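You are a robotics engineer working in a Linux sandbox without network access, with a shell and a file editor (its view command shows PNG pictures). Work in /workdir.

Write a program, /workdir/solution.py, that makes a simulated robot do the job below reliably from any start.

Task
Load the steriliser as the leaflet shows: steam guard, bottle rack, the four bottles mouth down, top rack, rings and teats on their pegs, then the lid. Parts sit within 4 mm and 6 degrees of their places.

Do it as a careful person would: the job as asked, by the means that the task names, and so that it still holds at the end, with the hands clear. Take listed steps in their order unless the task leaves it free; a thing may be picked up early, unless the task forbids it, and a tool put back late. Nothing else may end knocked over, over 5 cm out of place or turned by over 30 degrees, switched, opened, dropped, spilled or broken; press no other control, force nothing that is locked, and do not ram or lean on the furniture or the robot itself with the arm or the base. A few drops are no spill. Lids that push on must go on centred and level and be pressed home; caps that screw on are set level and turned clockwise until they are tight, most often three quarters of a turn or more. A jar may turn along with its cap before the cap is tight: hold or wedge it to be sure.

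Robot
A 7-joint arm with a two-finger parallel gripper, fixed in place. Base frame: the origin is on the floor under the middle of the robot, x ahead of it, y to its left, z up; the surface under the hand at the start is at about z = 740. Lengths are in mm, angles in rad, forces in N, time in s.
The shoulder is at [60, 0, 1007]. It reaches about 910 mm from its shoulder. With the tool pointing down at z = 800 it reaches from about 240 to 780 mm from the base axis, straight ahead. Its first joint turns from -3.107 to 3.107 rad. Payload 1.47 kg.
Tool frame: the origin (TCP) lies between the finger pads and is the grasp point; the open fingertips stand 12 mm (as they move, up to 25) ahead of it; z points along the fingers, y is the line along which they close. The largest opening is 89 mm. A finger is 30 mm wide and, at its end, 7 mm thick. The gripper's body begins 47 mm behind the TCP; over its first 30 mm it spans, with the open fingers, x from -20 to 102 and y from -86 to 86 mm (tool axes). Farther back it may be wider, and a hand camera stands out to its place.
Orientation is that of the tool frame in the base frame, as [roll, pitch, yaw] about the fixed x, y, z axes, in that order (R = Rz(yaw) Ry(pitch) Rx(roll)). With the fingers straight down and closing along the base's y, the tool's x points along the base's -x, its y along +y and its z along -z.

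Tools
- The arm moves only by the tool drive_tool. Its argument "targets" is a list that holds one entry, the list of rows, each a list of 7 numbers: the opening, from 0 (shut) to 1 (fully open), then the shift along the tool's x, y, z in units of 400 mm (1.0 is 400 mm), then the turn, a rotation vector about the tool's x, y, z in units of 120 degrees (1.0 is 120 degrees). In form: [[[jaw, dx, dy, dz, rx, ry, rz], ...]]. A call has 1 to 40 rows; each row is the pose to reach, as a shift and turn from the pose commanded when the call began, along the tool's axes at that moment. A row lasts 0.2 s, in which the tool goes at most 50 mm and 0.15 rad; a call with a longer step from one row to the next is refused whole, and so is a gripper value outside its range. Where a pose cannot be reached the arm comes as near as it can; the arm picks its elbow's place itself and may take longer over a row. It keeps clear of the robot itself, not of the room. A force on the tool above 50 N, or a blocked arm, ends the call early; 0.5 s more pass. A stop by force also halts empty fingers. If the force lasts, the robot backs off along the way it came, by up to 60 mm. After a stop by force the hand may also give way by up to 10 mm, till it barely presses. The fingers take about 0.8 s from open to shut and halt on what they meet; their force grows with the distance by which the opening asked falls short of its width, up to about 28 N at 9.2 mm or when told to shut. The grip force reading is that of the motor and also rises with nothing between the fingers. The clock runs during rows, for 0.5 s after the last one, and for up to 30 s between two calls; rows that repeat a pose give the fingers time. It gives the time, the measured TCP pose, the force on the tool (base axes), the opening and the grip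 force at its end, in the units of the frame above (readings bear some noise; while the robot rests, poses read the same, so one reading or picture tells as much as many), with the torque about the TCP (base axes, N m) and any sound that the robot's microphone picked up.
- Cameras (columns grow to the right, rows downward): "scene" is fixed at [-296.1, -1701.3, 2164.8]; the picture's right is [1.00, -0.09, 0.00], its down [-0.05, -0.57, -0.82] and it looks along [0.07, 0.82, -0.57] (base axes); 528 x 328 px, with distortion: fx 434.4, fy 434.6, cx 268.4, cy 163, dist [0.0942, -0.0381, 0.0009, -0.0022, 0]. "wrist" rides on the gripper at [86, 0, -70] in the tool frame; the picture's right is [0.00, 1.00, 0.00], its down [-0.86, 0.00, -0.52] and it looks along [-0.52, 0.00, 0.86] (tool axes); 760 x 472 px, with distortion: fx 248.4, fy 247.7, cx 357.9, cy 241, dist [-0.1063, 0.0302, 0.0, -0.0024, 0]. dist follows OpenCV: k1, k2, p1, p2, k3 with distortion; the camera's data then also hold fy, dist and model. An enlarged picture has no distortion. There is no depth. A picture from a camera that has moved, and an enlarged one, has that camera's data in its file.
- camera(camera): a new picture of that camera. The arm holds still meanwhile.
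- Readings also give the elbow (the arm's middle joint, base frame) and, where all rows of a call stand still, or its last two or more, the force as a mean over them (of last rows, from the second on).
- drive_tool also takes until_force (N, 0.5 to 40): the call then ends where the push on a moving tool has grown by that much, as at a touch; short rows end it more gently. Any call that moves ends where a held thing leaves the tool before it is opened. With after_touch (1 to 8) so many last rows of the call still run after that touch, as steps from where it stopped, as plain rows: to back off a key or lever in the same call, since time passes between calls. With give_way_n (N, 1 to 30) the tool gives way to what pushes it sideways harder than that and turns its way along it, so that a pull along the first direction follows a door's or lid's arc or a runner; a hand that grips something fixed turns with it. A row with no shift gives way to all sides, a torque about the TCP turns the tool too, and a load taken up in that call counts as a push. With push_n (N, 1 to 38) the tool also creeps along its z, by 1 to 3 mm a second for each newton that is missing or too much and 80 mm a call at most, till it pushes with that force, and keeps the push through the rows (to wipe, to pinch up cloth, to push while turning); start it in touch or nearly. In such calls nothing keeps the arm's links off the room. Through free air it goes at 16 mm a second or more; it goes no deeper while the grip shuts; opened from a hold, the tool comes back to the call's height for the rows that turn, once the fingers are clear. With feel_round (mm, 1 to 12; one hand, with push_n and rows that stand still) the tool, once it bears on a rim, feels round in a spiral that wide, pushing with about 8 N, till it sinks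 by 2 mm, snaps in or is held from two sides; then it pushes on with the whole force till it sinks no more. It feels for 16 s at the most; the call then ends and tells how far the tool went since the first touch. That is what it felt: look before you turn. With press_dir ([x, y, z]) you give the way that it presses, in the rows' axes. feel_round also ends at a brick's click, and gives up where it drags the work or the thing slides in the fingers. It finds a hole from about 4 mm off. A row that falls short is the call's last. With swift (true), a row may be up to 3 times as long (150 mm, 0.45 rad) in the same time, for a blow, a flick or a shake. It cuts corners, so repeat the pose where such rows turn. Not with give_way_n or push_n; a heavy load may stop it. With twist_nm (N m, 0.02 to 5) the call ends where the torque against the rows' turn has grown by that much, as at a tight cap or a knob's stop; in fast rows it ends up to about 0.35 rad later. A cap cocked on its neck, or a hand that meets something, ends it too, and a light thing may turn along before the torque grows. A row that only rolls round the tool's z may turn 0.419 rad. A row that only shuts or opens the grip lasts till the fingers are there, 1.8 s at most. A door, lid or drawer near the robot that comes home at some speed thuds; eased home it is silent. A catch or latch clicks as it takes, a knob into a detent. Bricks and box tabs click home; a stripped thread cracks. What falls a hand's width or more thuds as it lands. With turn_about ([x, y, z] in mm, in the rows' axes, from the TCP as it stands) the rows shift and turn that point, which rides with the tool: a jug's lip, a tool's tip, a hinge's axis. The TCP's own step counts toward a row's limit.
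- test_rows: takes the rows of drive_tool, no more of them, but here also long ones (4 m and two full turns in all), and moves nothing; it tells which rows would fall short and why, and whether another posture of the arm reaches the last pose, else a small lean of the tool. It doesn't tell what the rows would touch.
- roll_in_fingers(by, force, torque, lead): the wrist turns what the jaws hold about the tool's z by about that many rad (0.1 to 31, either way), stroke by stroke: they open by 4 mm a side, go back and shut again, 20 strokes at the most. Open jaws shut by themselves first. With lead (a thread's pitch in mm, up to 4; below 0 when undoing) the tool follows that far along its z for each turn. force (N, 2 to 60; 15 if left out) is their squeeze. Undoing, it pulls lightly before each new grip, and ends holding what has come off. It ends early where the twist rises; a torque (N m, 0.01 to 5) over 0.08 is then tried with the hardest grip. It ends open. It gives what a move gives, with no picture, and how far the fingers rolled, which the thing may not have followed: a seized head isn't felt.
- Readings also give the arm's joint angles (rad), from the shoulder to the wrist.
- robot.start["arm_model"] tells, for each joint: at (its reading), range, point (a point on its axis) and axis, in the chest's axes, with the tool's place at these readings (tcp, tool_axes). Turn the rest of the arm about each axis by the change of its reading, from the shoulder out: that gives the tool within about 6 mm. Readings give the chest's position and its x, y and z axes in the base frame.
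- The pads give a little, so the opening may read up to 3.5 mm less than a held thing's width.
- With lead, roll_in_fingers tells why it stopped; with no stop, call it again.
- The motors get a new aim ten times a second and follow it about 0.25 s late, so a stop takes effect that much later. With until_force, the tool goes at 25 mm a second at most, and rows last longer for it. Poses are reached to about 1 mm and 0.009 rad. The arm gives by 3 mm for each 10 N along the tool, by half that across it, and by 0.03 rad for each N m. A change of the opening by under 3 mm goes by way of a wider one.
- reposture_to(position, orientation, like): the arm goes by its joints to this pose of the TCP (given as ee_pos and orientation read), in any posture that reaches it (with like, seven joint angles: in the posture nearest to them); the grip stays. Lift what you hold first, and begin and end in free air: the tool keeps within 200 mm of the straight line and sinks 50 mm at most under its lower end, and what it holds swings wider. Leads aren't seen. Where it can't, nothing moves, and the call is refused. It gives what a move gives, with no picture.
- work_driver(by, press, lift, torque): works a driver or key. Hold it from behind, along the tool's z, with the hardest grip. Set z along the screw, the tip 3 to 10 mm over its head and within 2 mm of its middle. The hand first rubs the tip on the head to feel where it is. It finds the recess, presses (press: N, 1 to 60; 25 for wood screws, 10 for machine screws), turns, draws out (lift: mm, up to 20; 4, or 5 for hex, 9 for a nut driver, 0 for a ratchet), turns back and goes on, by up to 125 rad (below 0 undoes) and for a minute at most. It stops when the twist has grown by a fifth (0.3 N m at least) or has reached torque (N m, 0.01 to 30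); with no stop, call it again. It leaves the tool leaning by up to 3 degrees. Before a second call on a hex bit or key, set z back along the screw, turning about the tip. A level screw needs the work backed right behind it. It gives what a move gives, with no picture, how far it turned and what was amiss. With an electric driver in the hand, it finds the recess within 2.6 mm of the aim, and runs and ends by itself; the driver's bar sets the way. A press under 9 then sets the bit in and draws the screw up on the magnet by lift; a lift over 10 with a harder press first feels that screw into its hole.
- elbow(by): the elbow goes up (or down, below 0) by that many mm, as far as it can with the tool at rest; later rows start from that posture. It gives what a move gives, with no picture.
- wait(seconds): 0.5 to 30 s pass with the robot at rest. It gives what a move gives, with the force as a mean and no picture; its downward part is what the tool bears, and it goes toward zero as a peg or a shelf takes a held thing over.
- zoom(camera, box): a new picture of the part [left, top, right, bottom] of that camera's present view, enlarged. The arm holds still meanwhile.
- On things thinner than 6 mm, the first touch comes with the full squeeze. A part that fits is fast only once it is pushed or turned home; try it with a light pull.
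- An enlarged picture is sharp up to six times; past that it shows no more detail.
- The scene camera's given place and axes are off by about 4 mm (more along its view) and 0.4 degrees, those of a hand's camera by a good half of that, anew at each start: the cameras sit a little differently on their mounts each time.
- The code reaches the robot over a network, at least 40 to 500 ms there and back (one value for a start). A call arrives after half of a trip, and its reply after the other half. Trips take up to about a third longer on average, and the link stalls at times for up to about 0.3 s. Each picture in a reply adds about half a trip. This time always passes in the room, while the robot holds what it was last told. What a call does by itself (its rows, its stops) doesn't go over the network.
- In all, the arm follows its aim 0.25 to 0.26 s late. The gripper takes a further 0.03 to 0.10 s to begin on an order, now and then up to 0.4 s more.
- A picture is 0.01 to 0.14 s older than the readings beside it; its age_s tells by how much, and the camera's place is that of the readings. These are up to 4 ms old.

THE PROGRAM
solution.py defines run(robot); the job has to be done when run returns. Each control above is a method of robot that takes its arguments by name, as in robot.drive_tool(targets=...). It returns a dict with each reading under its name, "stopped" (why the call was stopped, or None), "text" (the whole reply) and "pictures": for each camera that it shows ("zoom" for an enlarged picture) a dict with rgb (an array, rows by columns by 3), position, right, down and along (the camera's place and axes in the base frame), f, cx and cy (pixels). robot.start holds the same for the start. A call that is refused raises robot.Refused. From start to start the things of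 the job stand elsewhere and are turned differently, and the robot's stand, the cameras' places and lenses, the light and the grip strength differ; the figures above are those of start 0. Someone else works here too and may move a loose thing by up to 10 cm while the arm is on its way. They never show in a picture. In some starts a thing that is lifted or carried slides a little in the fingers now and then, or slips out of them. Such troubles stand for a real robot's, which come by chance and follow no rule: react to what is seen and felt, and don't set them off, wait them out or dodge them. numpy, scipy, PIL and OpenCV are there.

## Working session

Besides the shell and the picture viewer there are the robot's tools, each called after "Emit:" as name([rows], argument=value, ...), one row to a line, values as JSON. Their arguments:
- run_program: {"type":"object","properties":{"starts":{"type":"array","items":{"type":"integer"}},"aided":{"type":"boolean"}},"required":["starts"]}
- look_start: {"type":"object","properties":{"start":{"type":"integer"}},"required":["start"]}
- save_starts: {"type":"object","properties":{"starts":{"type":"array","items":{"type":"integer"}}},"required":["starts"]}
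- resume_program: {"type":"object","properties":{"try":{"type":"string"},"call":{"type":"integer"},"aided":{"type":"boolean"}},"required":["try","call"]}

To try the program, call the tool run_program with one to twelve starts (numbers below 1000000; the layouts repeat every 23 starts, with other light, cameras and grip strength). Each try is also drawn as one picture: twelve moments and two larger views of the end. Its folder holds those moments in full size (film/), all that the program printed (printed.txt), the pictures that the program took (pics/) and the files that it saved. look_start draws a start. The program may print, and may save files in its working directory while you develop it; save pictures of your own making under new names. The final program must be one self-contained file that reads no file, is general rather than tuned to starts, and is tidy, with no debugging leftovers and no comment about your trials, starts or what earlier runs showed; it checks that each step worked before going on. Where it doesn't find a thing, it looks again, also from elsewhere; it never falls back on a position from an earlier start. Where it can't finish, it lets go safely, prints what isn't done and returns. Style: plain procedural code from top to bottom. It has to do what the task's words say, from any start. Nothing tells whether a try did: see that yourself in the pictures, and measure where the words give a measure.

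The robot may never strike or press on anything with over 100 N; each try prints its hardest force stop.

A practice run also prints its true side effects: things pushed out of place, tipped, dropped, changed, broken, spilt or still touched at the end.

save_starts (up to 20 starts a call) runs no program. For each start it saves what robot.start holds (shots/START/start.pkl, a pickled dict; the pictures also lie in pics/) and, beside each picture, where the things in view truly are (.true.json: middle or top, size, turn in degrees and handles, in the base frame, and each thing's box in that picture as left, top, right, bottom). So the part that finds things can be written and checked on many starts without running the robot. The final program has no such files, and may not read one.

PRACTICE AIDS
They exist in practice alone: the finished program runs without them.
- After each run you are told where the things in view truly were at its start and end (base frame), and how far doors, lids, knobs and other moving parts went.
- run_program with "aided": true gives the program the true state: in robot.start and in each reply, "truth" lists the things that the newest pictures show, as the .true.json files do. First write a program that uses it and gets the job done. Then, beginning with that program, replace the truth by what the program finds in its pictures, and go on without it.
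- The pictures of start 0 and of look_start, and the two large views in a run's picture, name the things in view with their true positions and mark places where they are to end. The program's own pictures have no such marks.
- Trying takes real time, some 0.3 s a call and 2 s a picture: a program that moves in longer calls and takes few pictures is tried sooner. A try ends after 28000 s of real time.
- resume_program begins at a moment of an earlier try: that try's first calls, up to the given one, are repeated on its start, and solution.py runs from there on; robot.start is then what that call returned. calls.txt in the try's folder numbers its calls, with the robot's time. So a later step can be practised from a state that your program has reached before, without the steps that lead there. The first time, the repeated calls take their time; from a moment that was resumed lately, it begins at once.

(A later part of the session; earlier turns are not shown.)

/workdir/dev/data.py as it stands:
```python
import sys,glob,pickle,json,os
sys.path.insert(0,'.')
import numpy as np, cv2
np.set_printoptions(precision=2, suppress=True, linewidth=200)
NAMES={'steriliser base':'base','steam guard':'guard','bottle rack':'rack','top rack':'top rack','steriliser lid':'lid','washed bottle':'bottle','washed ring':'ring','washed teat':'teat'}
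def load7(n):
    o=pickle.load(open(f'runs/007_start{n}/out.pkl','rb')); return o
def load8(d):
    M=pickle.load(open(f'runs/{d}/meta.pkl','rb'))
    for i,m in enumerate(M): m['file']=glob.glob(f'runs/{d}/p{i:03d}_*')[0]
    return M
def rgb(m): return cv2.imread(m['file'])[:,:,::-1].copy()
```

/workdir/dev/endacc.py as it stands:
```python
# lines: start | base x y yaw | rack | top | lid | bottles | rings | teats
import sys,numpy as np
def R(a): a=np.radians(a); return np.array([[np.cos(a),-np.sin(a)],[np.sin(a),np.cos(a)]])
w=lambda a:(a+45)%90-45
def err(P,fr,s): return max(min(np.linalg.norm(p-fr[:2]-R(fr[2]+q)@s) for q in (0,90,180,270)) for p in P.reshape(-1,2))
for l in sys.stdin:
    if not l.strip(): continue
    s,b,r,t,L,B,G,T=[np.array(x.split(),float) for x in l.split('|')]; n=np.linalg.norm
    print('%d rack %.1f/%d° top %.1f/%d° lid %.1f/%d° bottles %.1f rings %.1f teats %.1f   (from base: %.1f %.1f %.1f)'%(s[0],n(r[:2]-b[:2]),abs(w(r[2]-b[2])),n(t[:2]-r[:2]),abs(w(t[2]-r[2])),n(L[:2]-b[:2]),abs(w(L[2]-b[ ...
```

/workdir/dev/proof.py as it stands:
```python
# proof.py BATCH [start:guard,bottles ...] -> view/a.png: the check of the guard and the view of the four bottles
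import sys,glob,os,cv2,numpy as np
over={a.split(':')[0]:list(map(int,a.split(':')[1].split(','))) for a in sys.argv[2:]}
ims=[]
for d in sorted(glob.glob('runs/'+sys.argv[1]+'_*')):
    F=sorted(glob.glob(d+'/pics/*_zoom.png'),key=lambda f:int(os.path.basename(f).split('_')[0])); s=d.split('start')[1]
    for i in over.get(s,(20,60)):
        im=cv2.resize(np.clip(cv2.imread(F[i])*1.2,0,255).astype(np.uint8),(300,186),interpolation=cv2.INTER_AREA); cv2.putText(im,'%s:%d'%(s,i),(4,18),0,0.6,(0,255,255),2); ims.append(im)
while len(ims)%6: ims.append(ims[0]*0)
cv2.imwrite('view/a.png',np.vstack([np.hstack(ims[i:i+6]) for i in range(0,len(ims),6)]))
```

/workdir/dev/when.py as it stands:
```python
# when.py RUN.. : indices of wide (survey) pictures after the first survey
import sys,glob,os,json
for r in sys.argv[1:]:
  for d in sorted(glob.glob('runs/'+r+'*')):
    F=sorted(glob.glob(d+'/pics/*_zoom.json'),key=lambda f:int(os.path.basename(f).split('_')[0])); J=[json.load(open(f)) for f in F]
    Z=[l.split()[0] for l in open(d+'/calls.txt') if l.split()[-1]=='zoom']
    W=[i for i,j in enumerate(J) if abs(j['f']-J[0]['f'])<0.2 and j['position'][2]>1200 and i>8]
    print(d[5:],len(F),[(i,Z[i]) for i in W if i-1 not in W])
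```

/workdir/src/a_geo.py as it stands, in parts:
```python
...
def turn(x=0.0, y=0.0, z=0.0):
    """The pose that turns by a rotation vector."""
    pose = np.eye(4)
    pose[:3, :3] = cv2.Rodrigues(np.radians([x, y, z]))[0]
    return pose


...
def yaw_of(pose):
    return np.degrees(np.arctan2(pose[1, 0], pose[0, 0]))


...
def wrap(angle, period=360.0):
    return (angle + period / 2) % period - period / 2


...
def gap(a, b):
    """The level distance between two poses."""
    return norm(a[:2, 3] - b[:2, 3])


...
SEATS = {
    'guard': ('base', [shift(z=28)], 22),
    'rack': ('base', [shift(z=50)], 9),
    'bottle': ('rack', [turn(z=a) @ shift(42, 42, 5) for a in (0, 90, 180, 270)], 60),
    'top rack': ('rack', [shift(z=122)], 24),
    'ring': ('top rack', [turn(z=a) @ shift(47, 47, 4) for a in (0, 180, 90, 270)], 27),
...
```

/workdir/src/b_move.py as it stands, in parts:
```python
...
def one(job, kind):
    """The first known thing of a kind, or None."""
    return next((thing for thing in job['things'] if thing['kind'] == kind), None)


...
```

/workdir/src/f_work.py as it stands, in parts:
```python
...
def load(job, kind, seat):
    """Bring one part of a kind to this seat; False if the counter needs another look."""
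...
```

Emit:
run_program(starts=[214,215,216,217,218,219,220,221,222,223,224,225])

```text
start 214: the program ran to its end; ended at 834 s after 721 calls; force stops 0; side effects: none; picture: runs/051_start214/film.png
truly, at the start (base frame, mm): steriliser base middle [346.0, 308.0, 769.0], turned 116.0 degrees; bottle rack middle [163.0, 428.0, 817.0], turned -45.0 degrees; top rack middle [39.0, 552.0, 761.0], turned -45.0 degrees; steriliser lid middle [179.0, 674.0, 848.0], turned -45.0 degrees; washed bottle middle [545.0, 221.0, 800.0], turned -101.0 degrees; washed ring middle [548.0, 428.0, 750.0], turned 9.0 degrees; washed teat middle [500.0, 148.0, 762.0], turned -118.0 degrees; washed bottle middle [618.0, 370.0, 796.0], turned 141.0 degrees; washed ring middle [687.0, 254.0, 750.0], turned 13.0 degrees; washed teat middle [539.0, -86.0, 758.0], turned 25.0 degrees; washed bottle middle [718.0, -35.0, 796.0], turned -138.0 degrees; washed ring middle [403.0, 73.0, 750.0], turned 108.0 degrees; washed bottle middle [857.0, 226.0, 796.0], turned 140.0 degrees; washed ring middle [478.0, -24.0, 750.0], turned 80.0 degrees; washed teat middle [612.0, 15.0, 762.0], turned -171.0 degrees; draining tray middle [580.0, 127.0, 772.0], turned -45.0 degrees
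truly, at the end (base frame, mm): steriliser base middle [346.0, 308.0, 769.0], turned 116.0 degrees; bottle rack middle [346.0, 308.0, 863.0], turned -64.0 degrees; top rack middle [345.0, 308.0, 929.0], turned -154.0 degrees; steriliser lid middle [347.0, 310.0, 894.0], turned -64.0 degrees; washed ring middle [367.0, 372.0, 926.0], turned 84.0 degrees; washed teat middle [395.0, 332.0, 934.0], turned -26.0 degrees; washed bottle middle [402.0, 288.0, 851.0], turned 88.0 degrees; washed ring middle [407.0, 288.0, 926.0], turned -51.0 degrees; washed teat middle [296.0, 284.0, 934.0], turned 136.0 degrees; washed bottle middle [327.0, 253.0, 851.0], turned -69.0 degrees; washed ring middle [322.0, 245.0, 926.0], turned 56.0 degrees; washed teat middle [321.0, 357.0, 934.0], turned 159.0 degrees; washed ring middle [281.0, 331.0, 926.0], turned 101.0 degrees; washed teat middle [370.0, 260.0, 934.0], turned -137.0 degrees

start 215: the program ran to its end; ended at 868 s after 691 calls; force stops 0; side effects: none; picture: runs/051_start215/film.png
truly, at the start (base frame, mm): steriliser base middle [605.0, 126.0, 769.0], turned -12.0 degrees; steam guard middle [680.0, 358.0, 753.0], turned 85.0 degrees; bottle rack middle [470.0, 357.0, 817.0], turned -91.0 degrees; top rack middle [472.0, 533.0, 761.0], turned -91.0 degrees; steriliser lid middle [657.0, 517.0, 848.0], turned -91.0 degrees; washed bottle middle [390.0, 100.0, 796.0], turned -58.0 degrees; washed ring middle [570.0, -54.0, 754.0], turned -86.0 degrees; washed teat middle [445.0, 181.0, 758.0], turned -68.0 degrees; washed bottle middle [617.0, -169.0, 800.0], turned 152.0 degrees; washed ring middle [474.0, -143.0, 754.0], turned 103.0 degrees; washed teat middle [455.0, -346.0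, 758.0], turned 90.0 degrees; washed bottle middle [385.0, -288.0, 796.0], turned -107.0 degrees; washed ring middle [749.0, -139.0, 750.0], turned -38.0 degrees; washed teat middle [697.0, -240.0, 758.0], turned -119.0 degrees; washed bottle middle [742.0, -398.0, 796.0], turned 67.0 degrees; washed ring middle [390.0, -141.0, 750.0], turned -47.0 degrees
truly, at the end (base frame, mm): steriliser base middle [605.0, 126.0, 769.0], turned -12.0 degrees; bottle rack middle [606.0, 125.0, 863.0], turned -102.0 degrees; top rack middle [607.0, 126.0, 929.0], turned 167.0 degrees; steriliser lid middle [605.0, 127.0, 894.0], turned -102.0 degrees; washed ring middle [550.0, 90.0, 926.0], turned -111.0 degrees; washed teat middle [619.0, 179.0, 934.0], turned -147.0 degrees; washed ring middle [663.0, 161.0, 926.0], turned 81.0 degrees; washed teat middle [661.0, 114.0, 934.0], turned -169.0 degrees; washed bottle middle [639.0, 75.0, 851.0], turned -89.0 degrees; washed ring middle [643.0, 68.0, 926.0], turned -9.0 degrees; washed teat middle [554.0, 139.0, 934.0], turned -24.0 degrees; washed bottle middle [557.0, 94.0, 851.0], turned 127.0 degrees; washed ring middle [572.0, 182.0, 926.0], turned -25.0 degrees; washed teat middle [595.0, 71.0, 934.0], turned 153.0 degrees

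start 216: the program ran to its end; ended at 882 s after 777 calls; force stops 0; side effects: none; picture: runs/051_start216/film.png
truly, at the start (base frame, mm): steriliser base middle [428.0, 75.0, 769.0], turned 76.0 degrees; steam guard middle [627.0, 28.0, 749.0], turned 113.0 degrees; bottle rack middle [408.0, 292.0, 817.0], turned -90.0 degrees; top rack middle [409.0, 468.0, 761.0], turned -90.0 degrees; steriliser lid middle [590.0, 344.0, 848.0], turned -95.0 degrees; washed bottle middle [523.0, -269.0, 800.0], turned -140.0 degrees; washed ring middle [336.0, -215.0, 750.0], turned -18.0 degrees; washed teat middle [508.0, -184.0, 762.0], turned 49.0 degrees; washed bottle middle [696.0, -421.0, 796.0], turned 152.0 degrees; washed ring middle [676.0, -65.0, 750.0], turned 13.0 degrees; washed teat middle [476.0, -469.0, 758.0], turned 2.0 degrees; washed bottle middle [417.0, -87.0, 800.0], turned 132.0 degrees; washed ring middle [419.0, -280.0, 754.0], turned -150.0 degrees; washed teat middle [325.0, -116.0, 758.0], turned 72.0 degrees; washed bottle middle [706.0, -238.0, 796.0], turned -117.0 degrees; washed ring middle [441.0, -167.0, 754.0], turned 169.0 degrees
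truly, at the end (base frame, mm): steriliser base middle [428.0, 75.0, 769.0], turned 76.0 degrees; bottle rack middle [429.0, 75.0, 863.0], turned -104.0 degrees; top rack middle [429.0, 75.0, 929.0], turned 166.0 degrees; steriliser lid middle [429.0, 75.0, 894.0], turned -104.0 degrees; washed bottle middle [379.0, 43.0, 851.0], turned -81.0 degrees; washed ring middle [463.0, 19.0, 926.0], turned 12.0 degrees; washed teat middle [377.0, 89.0, 934.0], turned 146.0 degrees; washed bottle middle [461.0, 24.0, 851.0], turned 149.0 degrees; washed ring middle [487.0, 109.0, 926.0], turned -6.0 degrees; washed teat middle [416.0, 21.0, 934.0], turned 34.0 degrees; washed ring middle [373.0, 42.0, 926.0], turned 150.0 degrees; washed teat middle [483.0, 62.0, 934.0], turned 154.0 degrees; washed ring middle [395.0, 133.0, 926.0], turned -139.0 degrees; washed teat middle [443.0, 128.0, 934.0], turned 45.0 degrees

start 217: the program ran to its end; ended at 1003 s after 712 calls; force stops 0; side effects: none; picture: runs/051_start217/film.png
truly, at the start (base frame, mm): steriliser base middle [435.0, 380.0, 769.0], turned -51.0 degrees; steam guard middle [594.0, 440.0, 749.0], turned -42.0 degrees; bottle rack middle [204.0, 472.0, 817.0], turned -42.0 degrees; top rack middle [73.0, 590.0, 761.0], turned -42.0 degrees; steriliser lid middle [207.0, 719.0, 848.0], turned -42.0 degrees; washed bottle middle [589.0, 302.0, 800.0], turned -45.0 degrees; washed ring middle [268.0, 289.0, 750.0], turned -160.0 degrees; washed teat middle [465.0, 205.0, 762.0], turned -145.0 degrees; washed bottle middle [720.0, 272.0, 796.0], turned 32.0 degrees; washed ring middle [643.0, 143.0, 754.0], turned -18.0 degrees; washed teat middle [445.0, 128.0, 758.0], turned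 142.0 degrees; washed bottle middle [536.0, 240.0, 800.0], turned -85.0 degrees; washed ring middle [527.0, 145.0, 754.0], turned -139.0 degrees; washed teat middle [759.0, 168.0, 762.0], turned -47.0 degrees; washed bottle middle [644.0, 25.0, 800.0], turned 67.0 degrees; washed ring middle [733.0, 93.0, 754.0], turned 103.0 degrees
truly, at the end (base frame, mm): steriliser base middle [435.0, 380.0, 769.0], turned -51.0 degrees; bottle rack middle [435.0, 382.0, 863.0], turned -51.0 degrees; top rack middle [435.0, 382.0, 929.0], turned -141.0 degrees; steriliser lid middle [434.0, 381.0, 894.0], turned -51.0 degrees; washed bottle middle [429.0, 323.0, 851.0], turned 4.0 degrees; washed ring middle [368.0, 389.0, 926.0], turned -175.0 degrees; washed teat middle [469.0, 339.0, 934.0], turned -129.0 degrees; washed bottle middle [495.0, 376.0, 851.0], turned 41.0 degrees; washed ring middle [501.0, 376.0, 926.0], turned 46.0 degrees; washed teat middle [476.0, 417.0, 934.0], turned -118.0 degrees; washed ring middle [441.0, 449.0, 926.0], turned -172.0 degrees; washed teat middle [393.0, 347.0, 934.0], turned 107.0 degrees; washed ring middle [428.0, 316.0, 926.0], turned 53.0 degrees; washed teat middle [401.0, 425.0, 934.0], turned 148.0 degrees

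start 218: the program ran to its end; ended at 888 s after 686 calls; force stops 0; side effects: none; picture: runs/051_start218/film.png
truly, at the start (base frame, mm): steriliser base middle [483.0, 83.0, 769.0], turned -89.0 degrees; steam guard middle [522.0, 334.0, 753.0], turned -125.0 degrees; bottle rack middle [373.0, 308.0, 817.0], turned -88.0 degrees; top rack middle [367.0, 484.0, 761.0], turned -88.0 degrees; steriliser lid middle [552.0, 477.0, 848.0], turned -88.0 degrees; washed bottle middle [633.0, -14.0, 796.0], turned 127.0 degrees; washed ring middle [274.0, -230.0, 750.0], turned -82.0 degrees; washed teat middle [323.0, 149.0, 758.0], turned -71.0 degrees; washed bottle middle [410.0, -185.0, 800.0], turned 123.0 degrees; washed ring middle [653.0, -201.0, 750.0], turned -20.0 degrees; washed teat middle [329.0, 25.0, 758.0], turned 64.0 degrees; washed bottle middle [371.0, -329.0, 800.0], turned -169.0 degrees; washed ring middle [461.0, -446.0, 750.0], turned 178.0 degrees; washed teat middle [273.0, -164.0, 758.0], turned 29.0 degrees; washed bottle middle [290.0, -327.0, 796.0], turned -154.0 degrees; washed ring middle [719.0, -294.0, 750.0], turned 150.0 degrees
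truly, at the end (base frame, mm): steriliser base middle [483.0, 83.0, 769.0], turned -89.0 degrees; bottle rack middle [482.0, 82.0, 863.0], turned -89.0 degrees; top rack middle [481.0, 82.0, 929.0], turned -178.0 degrees; steriliser lid middle [484.0, 84.0, 894.0], turned -89.0 degrees; washed bottle middle [525.0, 40.0, 851.0], turned 129.0 degrees; washed ring middle [526.0, 130.0, 926.0], turned -87.0 degrees; washed teat middle [483.0, 27.0, 934.0], turned -147.0 degrees; washed ring middle [433.0, 128.0, 926.0], turned 78.0 degrees; washed teat middle [426.0, 80.0, 934.0], turned -162.0 degrees; washed ring middle [530.0, 37.0, 926.0], turned -90.0 degrees; washed teat middle [480.0, 137.0, 934.0], turned 49.0 degrees; washed bottle middle [441.0, 39.0, 851.0], turned -58.0 degrees; washed ring middle [436.0, 34.0, 926.0], turned -154.0 degrees; washed teat middle [535.0, 85.0, 934.0], turned -66.0 degrees

start 219: the program ran to its end; ended at 811 s after 646 calls; force stops 0; side effects: none; picture: runs/051_start219/film.png
truly, at the start (base frame, mm): steriliser base middle [683.0, 77.0, 769.0], turned -85.0 degrees; steam guard middle [635.0, 306.0, 753.0], turned -147.0 degrees; bottle rack middle [468.0, 287.0, 817.0], turned -90.0 degrees; top rack middle [468.0, 463.0, 761.0], turned -90.0 degrees; steriliser lid middle [653.0, 450.0, 848.0], turned -90.0 degrees; washed bottle middle [431.0, 15.0, 796.0], turned -170.0 degrees; washed ring middle [382.0, -216.0, 750.0], turned -18.0 degrees; washed teat middle [544.0, -428.0, 758.0], turned 72.0 degrees; washed bottle middle [514.0, -109.0, 800.0], turned 25.0 degrees; washed ring middle [502.0, 135.0, 750.0], turned -108.0 degrees; washed teat middle [369.0, -72.0, 758.0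], turned -154.0 degrees; washed bottle middle [631.0, -440.0, 796.0], turned 160.0 degrees; washed ring middle [708.0, -74.0, 750.0], turned 23.0 degrees; washed teat middle [444.0, -201.0, 762.0], turned 32.0 degrees; washed bottle middle [792.0, -335.0, 796.0], turned 180.0 degrees; washed ring middle [722.0, -194.0, 750.0], turned 132.0 degrees
truly, at the end (base frame, mm): steriliser base middle [683.0, 77.0, 769.0], turned -85.0 degrees; bottle rack middle [683.0, 76.0, 863.0], turned -85.0 degrees; top rack middle [683.0, 76.0, 929.0], turned -176.0 degrees; steriliser lid middle [684.0, 77.0, 894.0], turned -85.0 degrees; washed bottle middle [728.0, 38.0, 851.0], turned 154.0 degrees; washed ring middle [725.0, 126.0, 926.0], turned 46.0 degrees; washed teat middle [736.0, 81.0, 934.0], turned 172.0 degrees; washed ring middle [732.0, 34.0, 926.0], turned -115.0 degrees; washed teat middle [627.0, 71.0, 934.0], turned -120.0 degrees; washed bottle middle [645.0, 30.0, 851.0], turned -117.0 degrees; washed ring middle [639.0, 24.0, 926.0], turned -33.0 degrees; washed teat middle [687.0, 20.0, 934.0], turned 60.0 degrees; washed bottle middle [637.0, 115.0, 851.0], turned -170.0 degrees; washed ring middle [631.0, 119.0, 926.0], turned 113.0 degrees; washed teat middle [677.0, 130.0, 934.0], turned -74.0 degrees

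start 220: the program ran to its end; ended at 845 s after 619 calls; force stops 0; side effects: none; picture: runs/051_start220/film.png
truly, at the start (base frame, mm): steriliser base middle [385.0, 489.0, 769.0], turned -55.0 degrees; steam guard middle [275.0, 627.0, 753.0], turned 26.0 degrees; bottle rack middle [128.0, 534.0, 817.0], turned -45.0 degrees; top rack middle [4.0, 658.0, 761.0], turned -45.0 degrees; steriliser lid middle [144.0, 780.0, 848.0], turned -45.0 degrees; washed bottle middle [598.0, 117.0, 800.0], turned -112.0 degrees; washed ring middle [432.0, 265.0, 754.0], turned 41.0 degrees; washed bottle middle [761.0, 366.0, 796.0], turned 140.0 degrees; washed ring middle [225.0, 364.0, 750.0], turned -179.0 degrees; washed bottle middle [537.0, 203.0, 800.0], turned -93.0 degrees; washed ring middle [270.0, 290.0, 750.0], turned 142.0 degrees; washed bottle middle [824.0, 172.0, 796.0], turned 150.0 degrees; washed ring middle [572.0, 435.0, 750.0], turned -99.0 degrees; rack tray middle [134.0, 665.0, 746.0], turned -45.0 degrees
truly, at the end (base frame, mm): steriliser base middle [385.0, 489.0, 769.0], turned -55.0 degrees; bottle rack middle [384.0, 489.0, 863.0], turned -55.0 degrees; top rack middle [384.0, 489.0, 929.0], turned -145.0 degrees; steriliser lid middle [386.0, 490.0, 894.0], turned -55.0 degrees; washed bottle middle [326.0, 500.0, 851.0], turned -95.0 degrees; washed ring middle [373.0, 423.0, 926.0], turned 58.0 degrees; washed teat middle [416.0, 444.0, 934.0], turned 158.0 degrees; washed bottle middle [442.0, 480.0, 851.0], turned 97.0 degrees; washed ring middle [319.0, 501.0, 926.0], turned 89.0 degrees; washed teat middle [353.0, 534.0, 934.0], turned -126.0 degrees; washed ring middle [396.0, 554.0, 926.0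], turned 87.0 degrees; washed teat middle [338.0, 458.0, 934.0], turned -160.0 degrees; washed bottle middle [374.0, 430.0, 851.0], turned -139.0 degrees; washed ring middle [450.0, 477.0, 926.0], turned -64.0 degrees; washed teat middle [430.0, 521.0, 934.0], turned -89.0 degrees

start 221: the program ran to its end; ended at 839 s after 621 calls; force stops 0; side effects: none; picture: runs/051_start221/film.png
truly, at the start (base frame, mm): steriliser base middle [573.0, 187.0, 769.0], turned -89.0 degrees; steam guard middle [582.0, 346.0, 753.0], turned 151.0 degrees; bottle rack middle [449.0, 386.0, 817.0], turned -90.0 degrees; top rack middle [449.0, 562.0, 761.0], turned -90.0 degrees; steriliser lid middle [632.0, 507.0, 848.0], turned -177.0 degrees; washed bottle middle [411.0, 234.0, 796.0], turned -150.0 degrees; washed ring middle [621.0, -363.0, 750.0], turned -172.0 degrees; washed bottle middle [734.0, -129.0, 796.0], turned 21.0 degrees; washed ring middle [537.0, -244.0, 754.0], turned 116.0 degrees; washed teat middle [371.0, 27.0, 758.0], turned 170.0 degrees; washed bottle middle [713.0, -45.0, 796.0], turned 92.0 degrees; washed ring middle [470.0, -8.0, 754.0], turned 108.0 degrees; washed teat middle [415.0, 100.0, 758.0], turned 110.0 degrees; washed bottle middle [585.0, 1.0, 800.0], turned -120.0 degrees; washed ring middle [478.0, -382.0, 750.0], turned -18.0 degrees; washed teat middle [370.0, -36.0, 758.0], turned 19.0 degrees
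truly, at the end (base frame, mm): steriliser base middle [573.0, 187.0, 769.0], turned -89.0 degrees; bottle rack middle [574.0, 187.0, 863.0], turned -89.0 degrees; top rack middle [574.0, 187.0, 929.0], turned -179.0 degrees; steriliser lid middle [573.0, 188.0, 894.0], turned -179.0 degrees; washed bottle middle [533.0, 145.0, 851.0], turned -155.0 degrees; washed ring middle [620.0, 234.0, 926.0], turned -177.0 degrees; washed teat middle [519.0, 187.0, 934.0], turned -126.0 degrees; washed bottle middle [617.0, 145.0, 851.0], turned 46.0 degrees; washed ring middle [528.0, 139.0, 926.0], turned -135.0 degrees; washed teat middle [573.0, 243.0, 934.0], turned 178.0 degrees; washed ring middle [525.0, 233.0, 926.0], turned 43.0 degrees; washed teat middle [575.0, 132.0, 934.0], turned 22.0 degrees; washed ring middle [621.0, 142.0, 926.0], turned 61.0 degrees; washed teat middle [629.0, 188.0, 934.0], turned 103.0 degrees

start 222: the program ran to its end; ended at 878 s after 642 calls; force stops 0; side effects: none; picture: runs/051_start222/film.png
truly, at the start (base frame, mm): steriliser base middle [361.0, 389.0, 769.0], turned -45.0 degrees; steam guard middle [304.0, 611.0, 753.0], turned 3.0 degrees; bottle rack middle [121.0, 458.0, 817.0], turned -50.0 degrees; top rack middle [7.0, 592.0, 761.0], turned -50.0 degrees; steriliser lid middle [156.0, 702.0, 848.0], turned -50.0 degrees; washed bottle middle [479.0, 491.0, 796.0], turned 16.0 degrees; washed ring middle [494.0, 258.0, 754.0], turned 3.0 degrees; washed teat middle [329.0, 245.0, 758.0], turned 129.0 degrees; washed bottle middle [626.0, 226.0, 800.0], turned -51.0 degrees; washed ring middle [663.0, 346.0, 750.0], turned 86.0 degrees; washed teat middle [265.0, 205.0, 758.0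], turned 157.0 degrees; washed bottle middle [730.0, 262.0, 796.0], turned -133.0 degrees; washed ring middle [366.0, 108.0, 750.0], turned 68.0 degrees; washed teat middle [577.0, 398.0, 758.0], turned -123.0 degrees; washed bottle middle [775.0, 81.0, 796.0], turned 83.0 degrees; washed ring middle [581.0, -87.0, 750.0], turned -169.0 degrees
truly, at the end (base frame, mm): steriliser base middle [361.0, 389.0, 769.0], turned -45.0 degrees; bottle rack middle [360.0, 388.0, 863.0], turned -45.0 degrees; top rack middle [360.0, 388.0, 929.0], turned -46.0 degrees; steriliser lid middle [361.0, 390.0, 894.0], turned -45.0 degrees; washed bottle middle [421.0, 388.0, 851.0], turned -35.0 degrees; washed ring middle [294.0, 389.0, 926.0], turned 29.0 degrees; washed teat middle [320.0, 350.0, 934.0], turned -3.0 degrees; washed ring middle [361.0, 454.0, 926.0], turned 22.0 degrees; washed teat middle [322.0, 428.0, 934.0], turned 164.0 degrees; washed bottle middle [301.0, 388.0, 851.0], turned -124.0 degrees; washed ring middle [427.0, 386.0, 926.0], turned 105.0 degrees; washed teat middle [398.0, 348.0, 934.0], turned -128.0 degrees; washed bottle middle [360.0, 328.0, 851.0], turned 170.0 degrees; washed ring middle [359.0, 321.0, 926.0], turned -131.0 degrees; washed teat middle [399.0, 426.0, 934.0], turned -117.0 degrees

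start 223: the program ran to its end; ended at 844 s after 688 calls; force stops 0; side effects: none; picture: runs/051_start223/film.png
truly, at the start (base frame, mm): steriliser base middle [572.0, 71.0, 769.0], turned 165.0 degrees; steam guard middle [656.0, 253.0, 753.0], turned 57.0 degrees; bottle rack middle [418.0, 287.0, 817.0], turned -90.0 degrees; top rack middle [418.0, 463.0, 761.0], turned -90.0 degrees; steriliser lid middle [603.0, 450.0, 848.0], turned -90.0 degrees; washed bottle middle [717.0, -284.0, 796.0], turned 180.0 degrees; washed ring middle [347.0, 0.0, 750.0], turned 7.0 degrees; washed teat middle [336.0, -114.0, 758.0], turned 75.0 degrees; washed bottle middle [589.0, -217.0, 800.0], turned -115.0 degrees; washed ring middle [599.0, -142.0, 754.0], turned -166.0 degrees; washed bottle middle [412.0, 77.0, 796.0], turned 6.0 degrees; washed ring middle [492.0, -478.0, 750.0], turned 24.0 degrees; washed teat middle [512.0, -244.0, 762.0], turned 92.0 degrees; washed bottle middle [763.0, -395.0, 796.0], turned 87.0 degrees; washed ring middle [406.0, -194.0, 754.0], turned -81.0 degrees; washed teat middle [476.0, -185.0, 762.0], turned -176.0 degrees
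truly, at the end (base frame, mm): steriliser base middle [572.0, 71.0, 769.0], turned 165.0 degrees; bottle rack middle [571.0, 72.0, 863.0], turned -105.0 degrees; top rack middle [571.0, 72.0, 929.0], turned 165.0 degrees; steriliser lid middle [574.0, 72.0, 894.0], turned -105.0 degrees; washed ring middle [538.0, 130.0, 926.0], turned 52.0 degrees; washed teat middle [587.0, 125.0, 934.0], turned 104.0 degrees; washed bottle middle [521.0, 42.0, 851.0], turned -64.0 degrees; washed ring middle [513.0, 39.0, 926.0], turned -13.0 degrees; washed teat middle [518.0, 87.0, 934.0], turned -73.0 degrees; washed ring middle [605.0, 15.0, 926.0], turned 93.0 degrees; washed teat middle [558.0, 19.0, 934.0], turned 113.0 degrees; washed bottle middle [601.0, 20.0, 851.0], turned -167.0 degrees; washed ring middle [629.0, 105.0, 926.0], turned -126.0 degrees; washed teat middle [624.0, 60.0, 934.0], turned -89.0 degrees

start 224: the program ran to its end; ended at 812 s after 655 calls; force stops 0; side effects: none; picture: runs/051_start224/film.png
truly, at the start (base frame, mm): steriliser base middle [465.0, 269.0, 769.0], turned -83.0 degrees; steam guard middle [564.0, 493.0, 753.0], turned -93.0 degrees; bottle rack middle [368.0, 487.0, 817.0], turned -90.0 degrees; top rack middle [368.0, 663.0, 761.0], turned -90.0 degrees; steriliser lid middle [553.0, 650.0, 848.0], turned -90.0 degrees; washed bottle middle [298.0, -4.0, 796.0], turned 102.0 degrees; washed ring middle [626.0, 6.0, 750.0], turned 76.0 degrees; washed teat middle [632.0, 116.0, 758.0], turned 134.0 degrees; washed bottle middle [622.0, 188.0, 796.0], turned 168.0 degrees; washed ring middle [660.0, -258.0, 750.0], turned -67.0 degrees; washed teat middle [322.0, 249.0, 758.0], turned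 -7.0 degrees; washed bottle middle [269.0, 92.0, 796.0], turned 42.0 degrees; washed ring middle [410.0, -134.0, 754.0], turned -4.0 degrees; washed bottle middle [415.0, -299.0, 796.0], turned 112.0 degrees; washed ring middle [436.0, 11.0, 754.0], turned 172.0 degrees; washed teat middle [306.0, -162.0, 758.0], turned -17.0 degrees
truly, at the end (base frame, mm): steriliser base middle [465.0, 269.0, 769.0], turned -83.0 degrees; bottle rack middle [464.0, 270.0, 863.0], turned -174.0 degrees; top rack middle [464.0, 270.0, 929.0], turned -173.0 degrees; steriliser lid middle [466.0, 270.0, 894.0], turned -83.0 degrees; washed bottle middle [428.0, 225.0, 851.0], turned 157.0 degrees; washed ring middle [505.0, 322.0, 926.0], turned 35.0 degrees; washed teat middle [409.0, 263.0, 934.0], turned -158.0 degrees; washed bottle middle [510.0, 234.0, 851.0], turned 115.0 degrees; washed ring middle [412.0, 311.0, 926.0], turned 43.0 degrees; washed teat middle [517.0, 277.0, 934.0], turned 36.0 degrees; washed ring middle [517.0, 229.0, 926.0], turned 122.0 degrees; washed teat middle [458.0, 324.0, 934.0], turned -33.0 degrees; washed bottle middle [418.0, 306.0, 851.0], turned 148.0 degrees; washed ring middle [423.0, 216.0, 926.0], turned -121.0 degrees; washed teat middle [472.0, 215.0, 934.0], turned 27.0 degrees

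start 225: the program ran to its end; ended at 748 s after 694 calls; force stops 0; side effects: none; picture: runs/051_start225/film.png
truly, at the start (base frame, mm): steriliser base middle [571.0, 68.0, 769.0], turned -102.0 degrees; steam guard middle [632.0, 261.0, 753.0], turned -122.0 degrees; bottle rack middle [417.0, 288.0, 817.0], turned -90.0 degrees; top rack middle [419.0, 464.0, 761.0], turned -90.0 degrees; steriliser lid middle [604.0, 450.0, 848.0], turned -90.0 degrees; washed bottle middle [408.0, -109.0, 800.0], turned 12.0 degrees; washed ring middle [316.0, -77.0, 750.0], turned 55.0 degrees; washed teat middle [354.0, -193.0, 758.0], turned -152.0 degrees; washed bottle middle [694.0, -288.0, 796.0], turned 164.0 degrees; washed ring middle [365.0, 133.0, 750.0], turned -170.0 degrees; washed teat middle [353.0, -273.0, 758.0], turned 83.0 degrees; washed bottle middle [688.0, -92.0, 796.0], turned -160.0 degrees; washed ring middle [329.0, -405.0, 750.0], turned -16.0 degrees; washed teat middle [495.0, -252.0, 762.0], turned -76.0 degrees; washed bottle middle [552.0, -499.0, 796.0], turned -4.0 degrees; washed ring middle [542.0, -188.0, 754.0], turned -159.0 degrees
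truly, at the end (base frame, mm): steriliser base middle [571.0, 68.0, 769.0], turned -102.0 degrees; bottle rack middle [570.0, 69.0, 863.0], turned -102.0 degrees; top rack middle [570.0, 69.0, 929.0], turned 167.0 degrees; steriliser lid middle [570.0, 68.0, 894.0], turned -102.0 degrees; washed ring middle [626.0, 103.0, 926.0], turned 32.0 degrees; washed teat middle [556.0, 14.0, 934.0], turned -129.0 degrees; washed ring middle [513.0, 34.0, 926.0], turned -124.0 degrees; washed teat middle [515.0, 83.0, 934.0], turned -154.0 degrees; washed bottle middle [604.0, 20.0, 851.0], turned -166.0 degrees; washed ring middle [604.0, 12.0, 926.0], turned 20.0 degrees; washed teat middle [583.0, 122.0, 934.0], turned -47.0 degrees; washed bottle middle [519.0, 36.0, 851.0], turned 80.0 degrees; washed ring middle [534.0, 126.0, 926.0], turned -94.0 degrees; washed teat middle [624.0, 57.0, 934.0], turned 89.0 degrees
```

```bash
cd /workdir; export OMP_NUM_THREADS=1; cat runs/051*/printed.txt | wc -c; python dev/when.py 051; python dev/endacc.py <<'E'
214|346 308 116|346 308 -64|345 308 -154|347 310 -64|402 288 327 253|367 372 407 288 322 245 281 331|395 332 296 284 321 357 370 260
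215|605 126 -12|606 125 -102|607 126 167|605 127 -102|639 75 557 94|550 90 663 161 643 68 572 182|619 179 661 114 554 139 595 71
216|428 75 76|429 75 -104|429 75 166|429 75 -104|379 43 461 24|463 19 487 109 373 42 395 133|377 89 416 21 483 62 443 128
217|435 380 -51|435 382 -51|435 382 -141|434 381 -51|429 323 495 376|368 389 501 376 441 449 428 316|469 339 476 417 393 347 401 425
218|483 83 -89|482 82 -89|481 82 -178|484 84 -89|525 40 441 39|526 130 433 128 530 37 436 34|483 27 426 80 480 137 535 85
219|683 77 -85|683 76 -85|683 76 -176|684 77 -85|728 38 645 30 637 115|725 126 732 34 639 24 631 119|736 81 627 71 687 20 677 130
220|385 489 -55|384 489 -55|384 489 -145|386 490 -55|326 500 442 480 374 430|373 423 319 501 396 554 450 477|416 444 353 534 338 458 430 521
221|573 187 -89|574 187 -89|574 187 -179|573 188 -179|533 145 617 145|620 234 528 139 525 233 621 142|519 187 573 243 575 132 629 188
222|361 389 -45|360 388 -45|360 388 -46|361 390 -45|421 388 301 388 360 328|294 389 361 454 427 386 359 321|320 350 322 428 398 348 399 426
223|572 71 165|571 72 -105|571 72 165|574 72 -105|521 42 601 20|538 130 513 39 605 15 629 105|587 125 518 87 558 19 624 60
224|465 269 -83|464 270 -174|464 270 -173|466 270 -83|428 225 510 234 418 306|505 322 412 311 517 229 423 216|409 263 517 277 458 324 472 215
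225|571 68 -102|570 69 -102|570 69 167|570 68 -102|604 20 519 36|626 103 513 34 604 12 534 126|556 14 515 83 583 122 624 57
E
python dev/proof.py 051
```

```text
0
051_start214 140 [(93, '496')]
051_start215 136 [(16, '64')]
051_start216 140 [(101, '571')]
051_start217 146 [(97, '497')]
051_start218 140 [(65, '321')]
051_start219 125 []
051_start220 125 []
051_start221 125 []
051_start222 135 [(57, '262')]
051_start223 143 [(64, '297')]
051_start224 125 []
051_start225 125 []
214 rack 0.0/0° top 1.0/0° lid 2.2/0° bottles 1.2 rings 1.8 teats 1.7   (from base: 1.2 2.5 1.4)
215 rack 1.4/0° top 1.4/1° lid 1.0/0° bottles 1.6 rings 1.8 teats 1.5   (from base: 2.0 3.2 3.2)
216 rack 1.0/0° top 0.0/0° lid 1.0/0° bottles 1.7 rings 1.6 teats 1.5   (from base: 2.4 2.3 2.5)
217 rack 2.0/0° top 0.0/0° lid 1.4/0° bottles 1.0 rings 1.3 teats 1.8   (from base: 2.4 3.0 3.0)
218 rack 1.4/0° top 1.0/1° lid 1.4/0° bottles 0.8 rings 0.9 teats 1.4   (from base: 1.9 3.3 3.2)
219 rack 1.0/0° top 0.0/1° lid 1.0/0° bottles 1.0 rings 2.0 teats 2.3   (from base: 1.5 2.4 2.3)
220 rack 1.0/0° top 0.0/0° lid 1.4/0° bottles 1.4 rings 0.8 teats 1.1   (from base: 2.0 0.7 2.0)
221 rack 1.0/0° top 0.0/0° lid 1.0/0° bottles 0.8 rings 1.4 teats 1.0   (from base: 1.5 1.2 1.4)
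222 rack 1.4/0° top 0.0/1° lid 1.0/0° bottles 1.6 rings 1.0 teats 0.6   (from base: 1.9 3.0 2.8)
223 rack 1.4/0° top 0.0/0° lid 2.2/0° bottles 1.5 rings 1.0 teats 2.2   (from base: 0.8 1.9 3.4)
224 rack 1.4/1° top 0.0/1° lid 1.4/0° bottles 1.8 rings 1.6 teats 1.6   (from base: 2.8 1.2 2.9)
225 rack 1.4/0° top 0.0/1° lid 1.0/0° bottles 1.8 rings 1.4 teats 2.2   (from base: 2.2 3.2 4.2)
```

View /workdir/view/a.png

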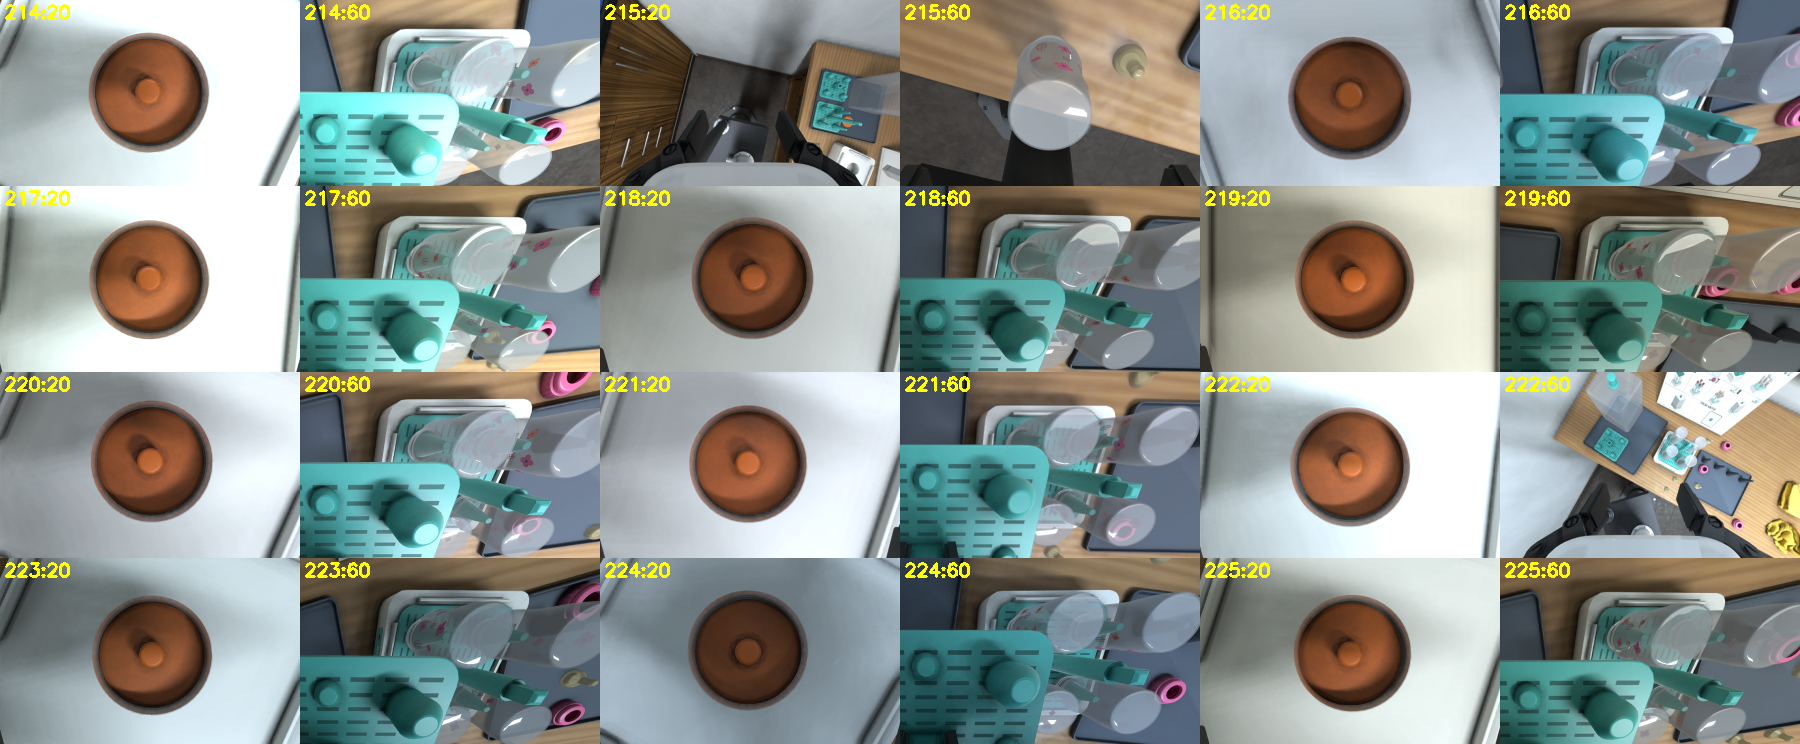

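```bash
cd /workdir; export OMP_NUM_THREADS=1; cat > /tmp/acc.py <<'E'
import sys; sys.path.insert(0,'dev')
from vis import *
import collections
P=collections.defaultdict(list); B=collections.defaultdict(list); T=collections.defaultdict(list); Y=[]
for d in sorted(glob.glob('runs/048*')+glob.glob('runs/049*')+glob.glob('runs/050*')):
    M=pickle.load(open(d+'/meta.pkl','rb')); th=M[-1]['things']; job=dict(things=th); base=one(job,'base')['pose']
    for t in th:
        if t['seat'] is None: continue
        par=one(job,SEATS[t['kind']][0])['pose']
        P[t['kind']].append(gap(par@t['seat'],t['pose'])); B[t['kind']].append(min(gap(base@turn(z=a)@t['seat'],t['pose']) for a in (0,90,180,270)))
    Y.append([wrap(yaw_of(one(job,k)['pose'])-yaw_of(base),90) for k in ('rack','top rack')])
for k in P: print(k,len(P[k]),'parent',np.percentile(P[k],[50,95,100]).round(1),'base',np.percentile(B[k],[50,95,100]).round(1))
print(np.percentile(Y,[0,25,50,75,100],axis=0).round(1).T)
E
python /tmp/acc.py; cat dev/idx.py | head -20; python dev/idx.py 051_start215:14,15,16,31,71 051_start214:91,92,93 051_start216:100,101 051_start217:94,95,96,97 051_start218:63,64,65 051_start222:56,57 051_start223:63,64
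```

```text
rack 34 parent [0.9 1.6 1.7] base [0.9 1.6 1.7]
top rack 34 parent [0.6 1.5 2.6] base [1.1 1.7 2. ]
bottle 136 parent [0.9 1.9 2.5] base [1.2 2.3 2.7]
guard 34 parent [0.8 1.4 1.6] base [0.8 1.4 1.6]
ring 136 parent [0.9 2.2 2.5] base [1.4 2.7 4.6]
teat 136 parent [0.8 1.8 3.2] base [1.4 2.9 4.1]
[[-0.4 -0.1  0.1  0.1  0.4]
 [-2.2 -0.3 -0.   0.4  1.4]]
# idx.py RUN:i,j ... -> view/a.png with those zoom pictures
import sys,glob,os,cv2,numpy as np
ims=[]
for a in sys.argv[1:]:
    r,cs=a.split(':'); F=sorted(glob.glob('runs/'+r+'/pics/*_zoom.png'),key=lambda f:int(os.path.basename(f).split('_')[0]))
    for c in cs.split(','):
        im=cv2.resize(np.clip(cv2.imread(F[int(c)])*1.2,0,255).astype(np.uint8),(400,248),interpolation=cv2.INTER_AREA); cv2.putText(im,r[-3:]+':'+c,(6,22),0,0.7,(0,255,255),2); ims.append(im)
while len(ims)%4: ims.append(ims[0]*0)
cv2.imwrite('view/a.png',np.vstack([np.hstack(ims[i:i+4]) for i in range(0,len(ims),4)]))
```

View /workdir/view/a.png

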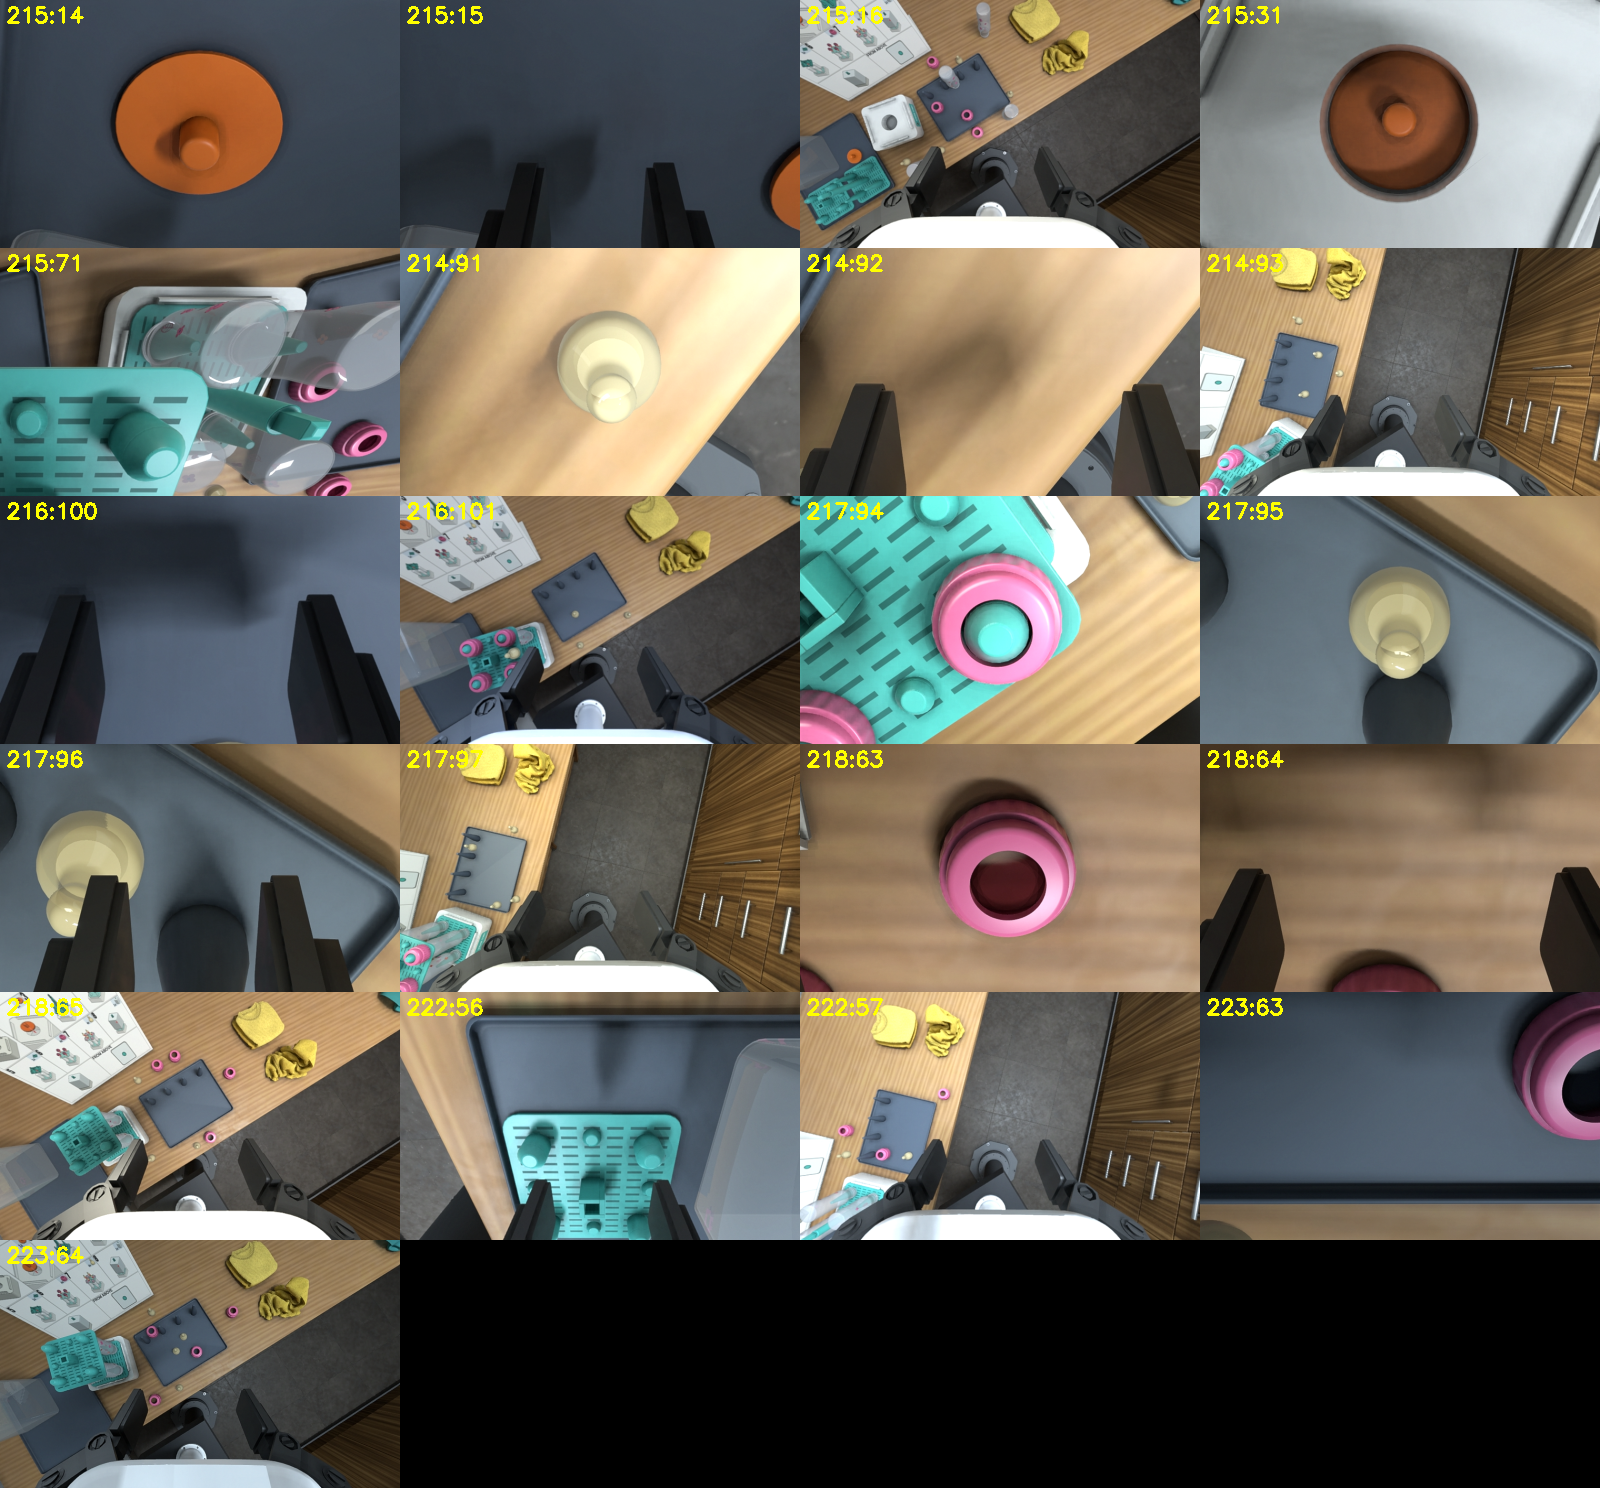

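```bash
cd /workdir && cmp solution.py solution_050.py && echo same && wc -l solution.py && ls && ls -d */ | head -50
```

```text
same
1512 solution.py
build.sh
dev
pics
runs
shots
solution.py
solution_021.py
solution_033.py
solution_040.py
solution_048.py
solution_049.py
solution_050.py
src
src_bak_019
src_bak_021
src_bak_033
src_bak_039
start0
view
dev/
pics/
runs/
shots/
src/
src_bak_019/
src_bak_021/
src_bak_033/
src_bak_039/
start0/
view/
```

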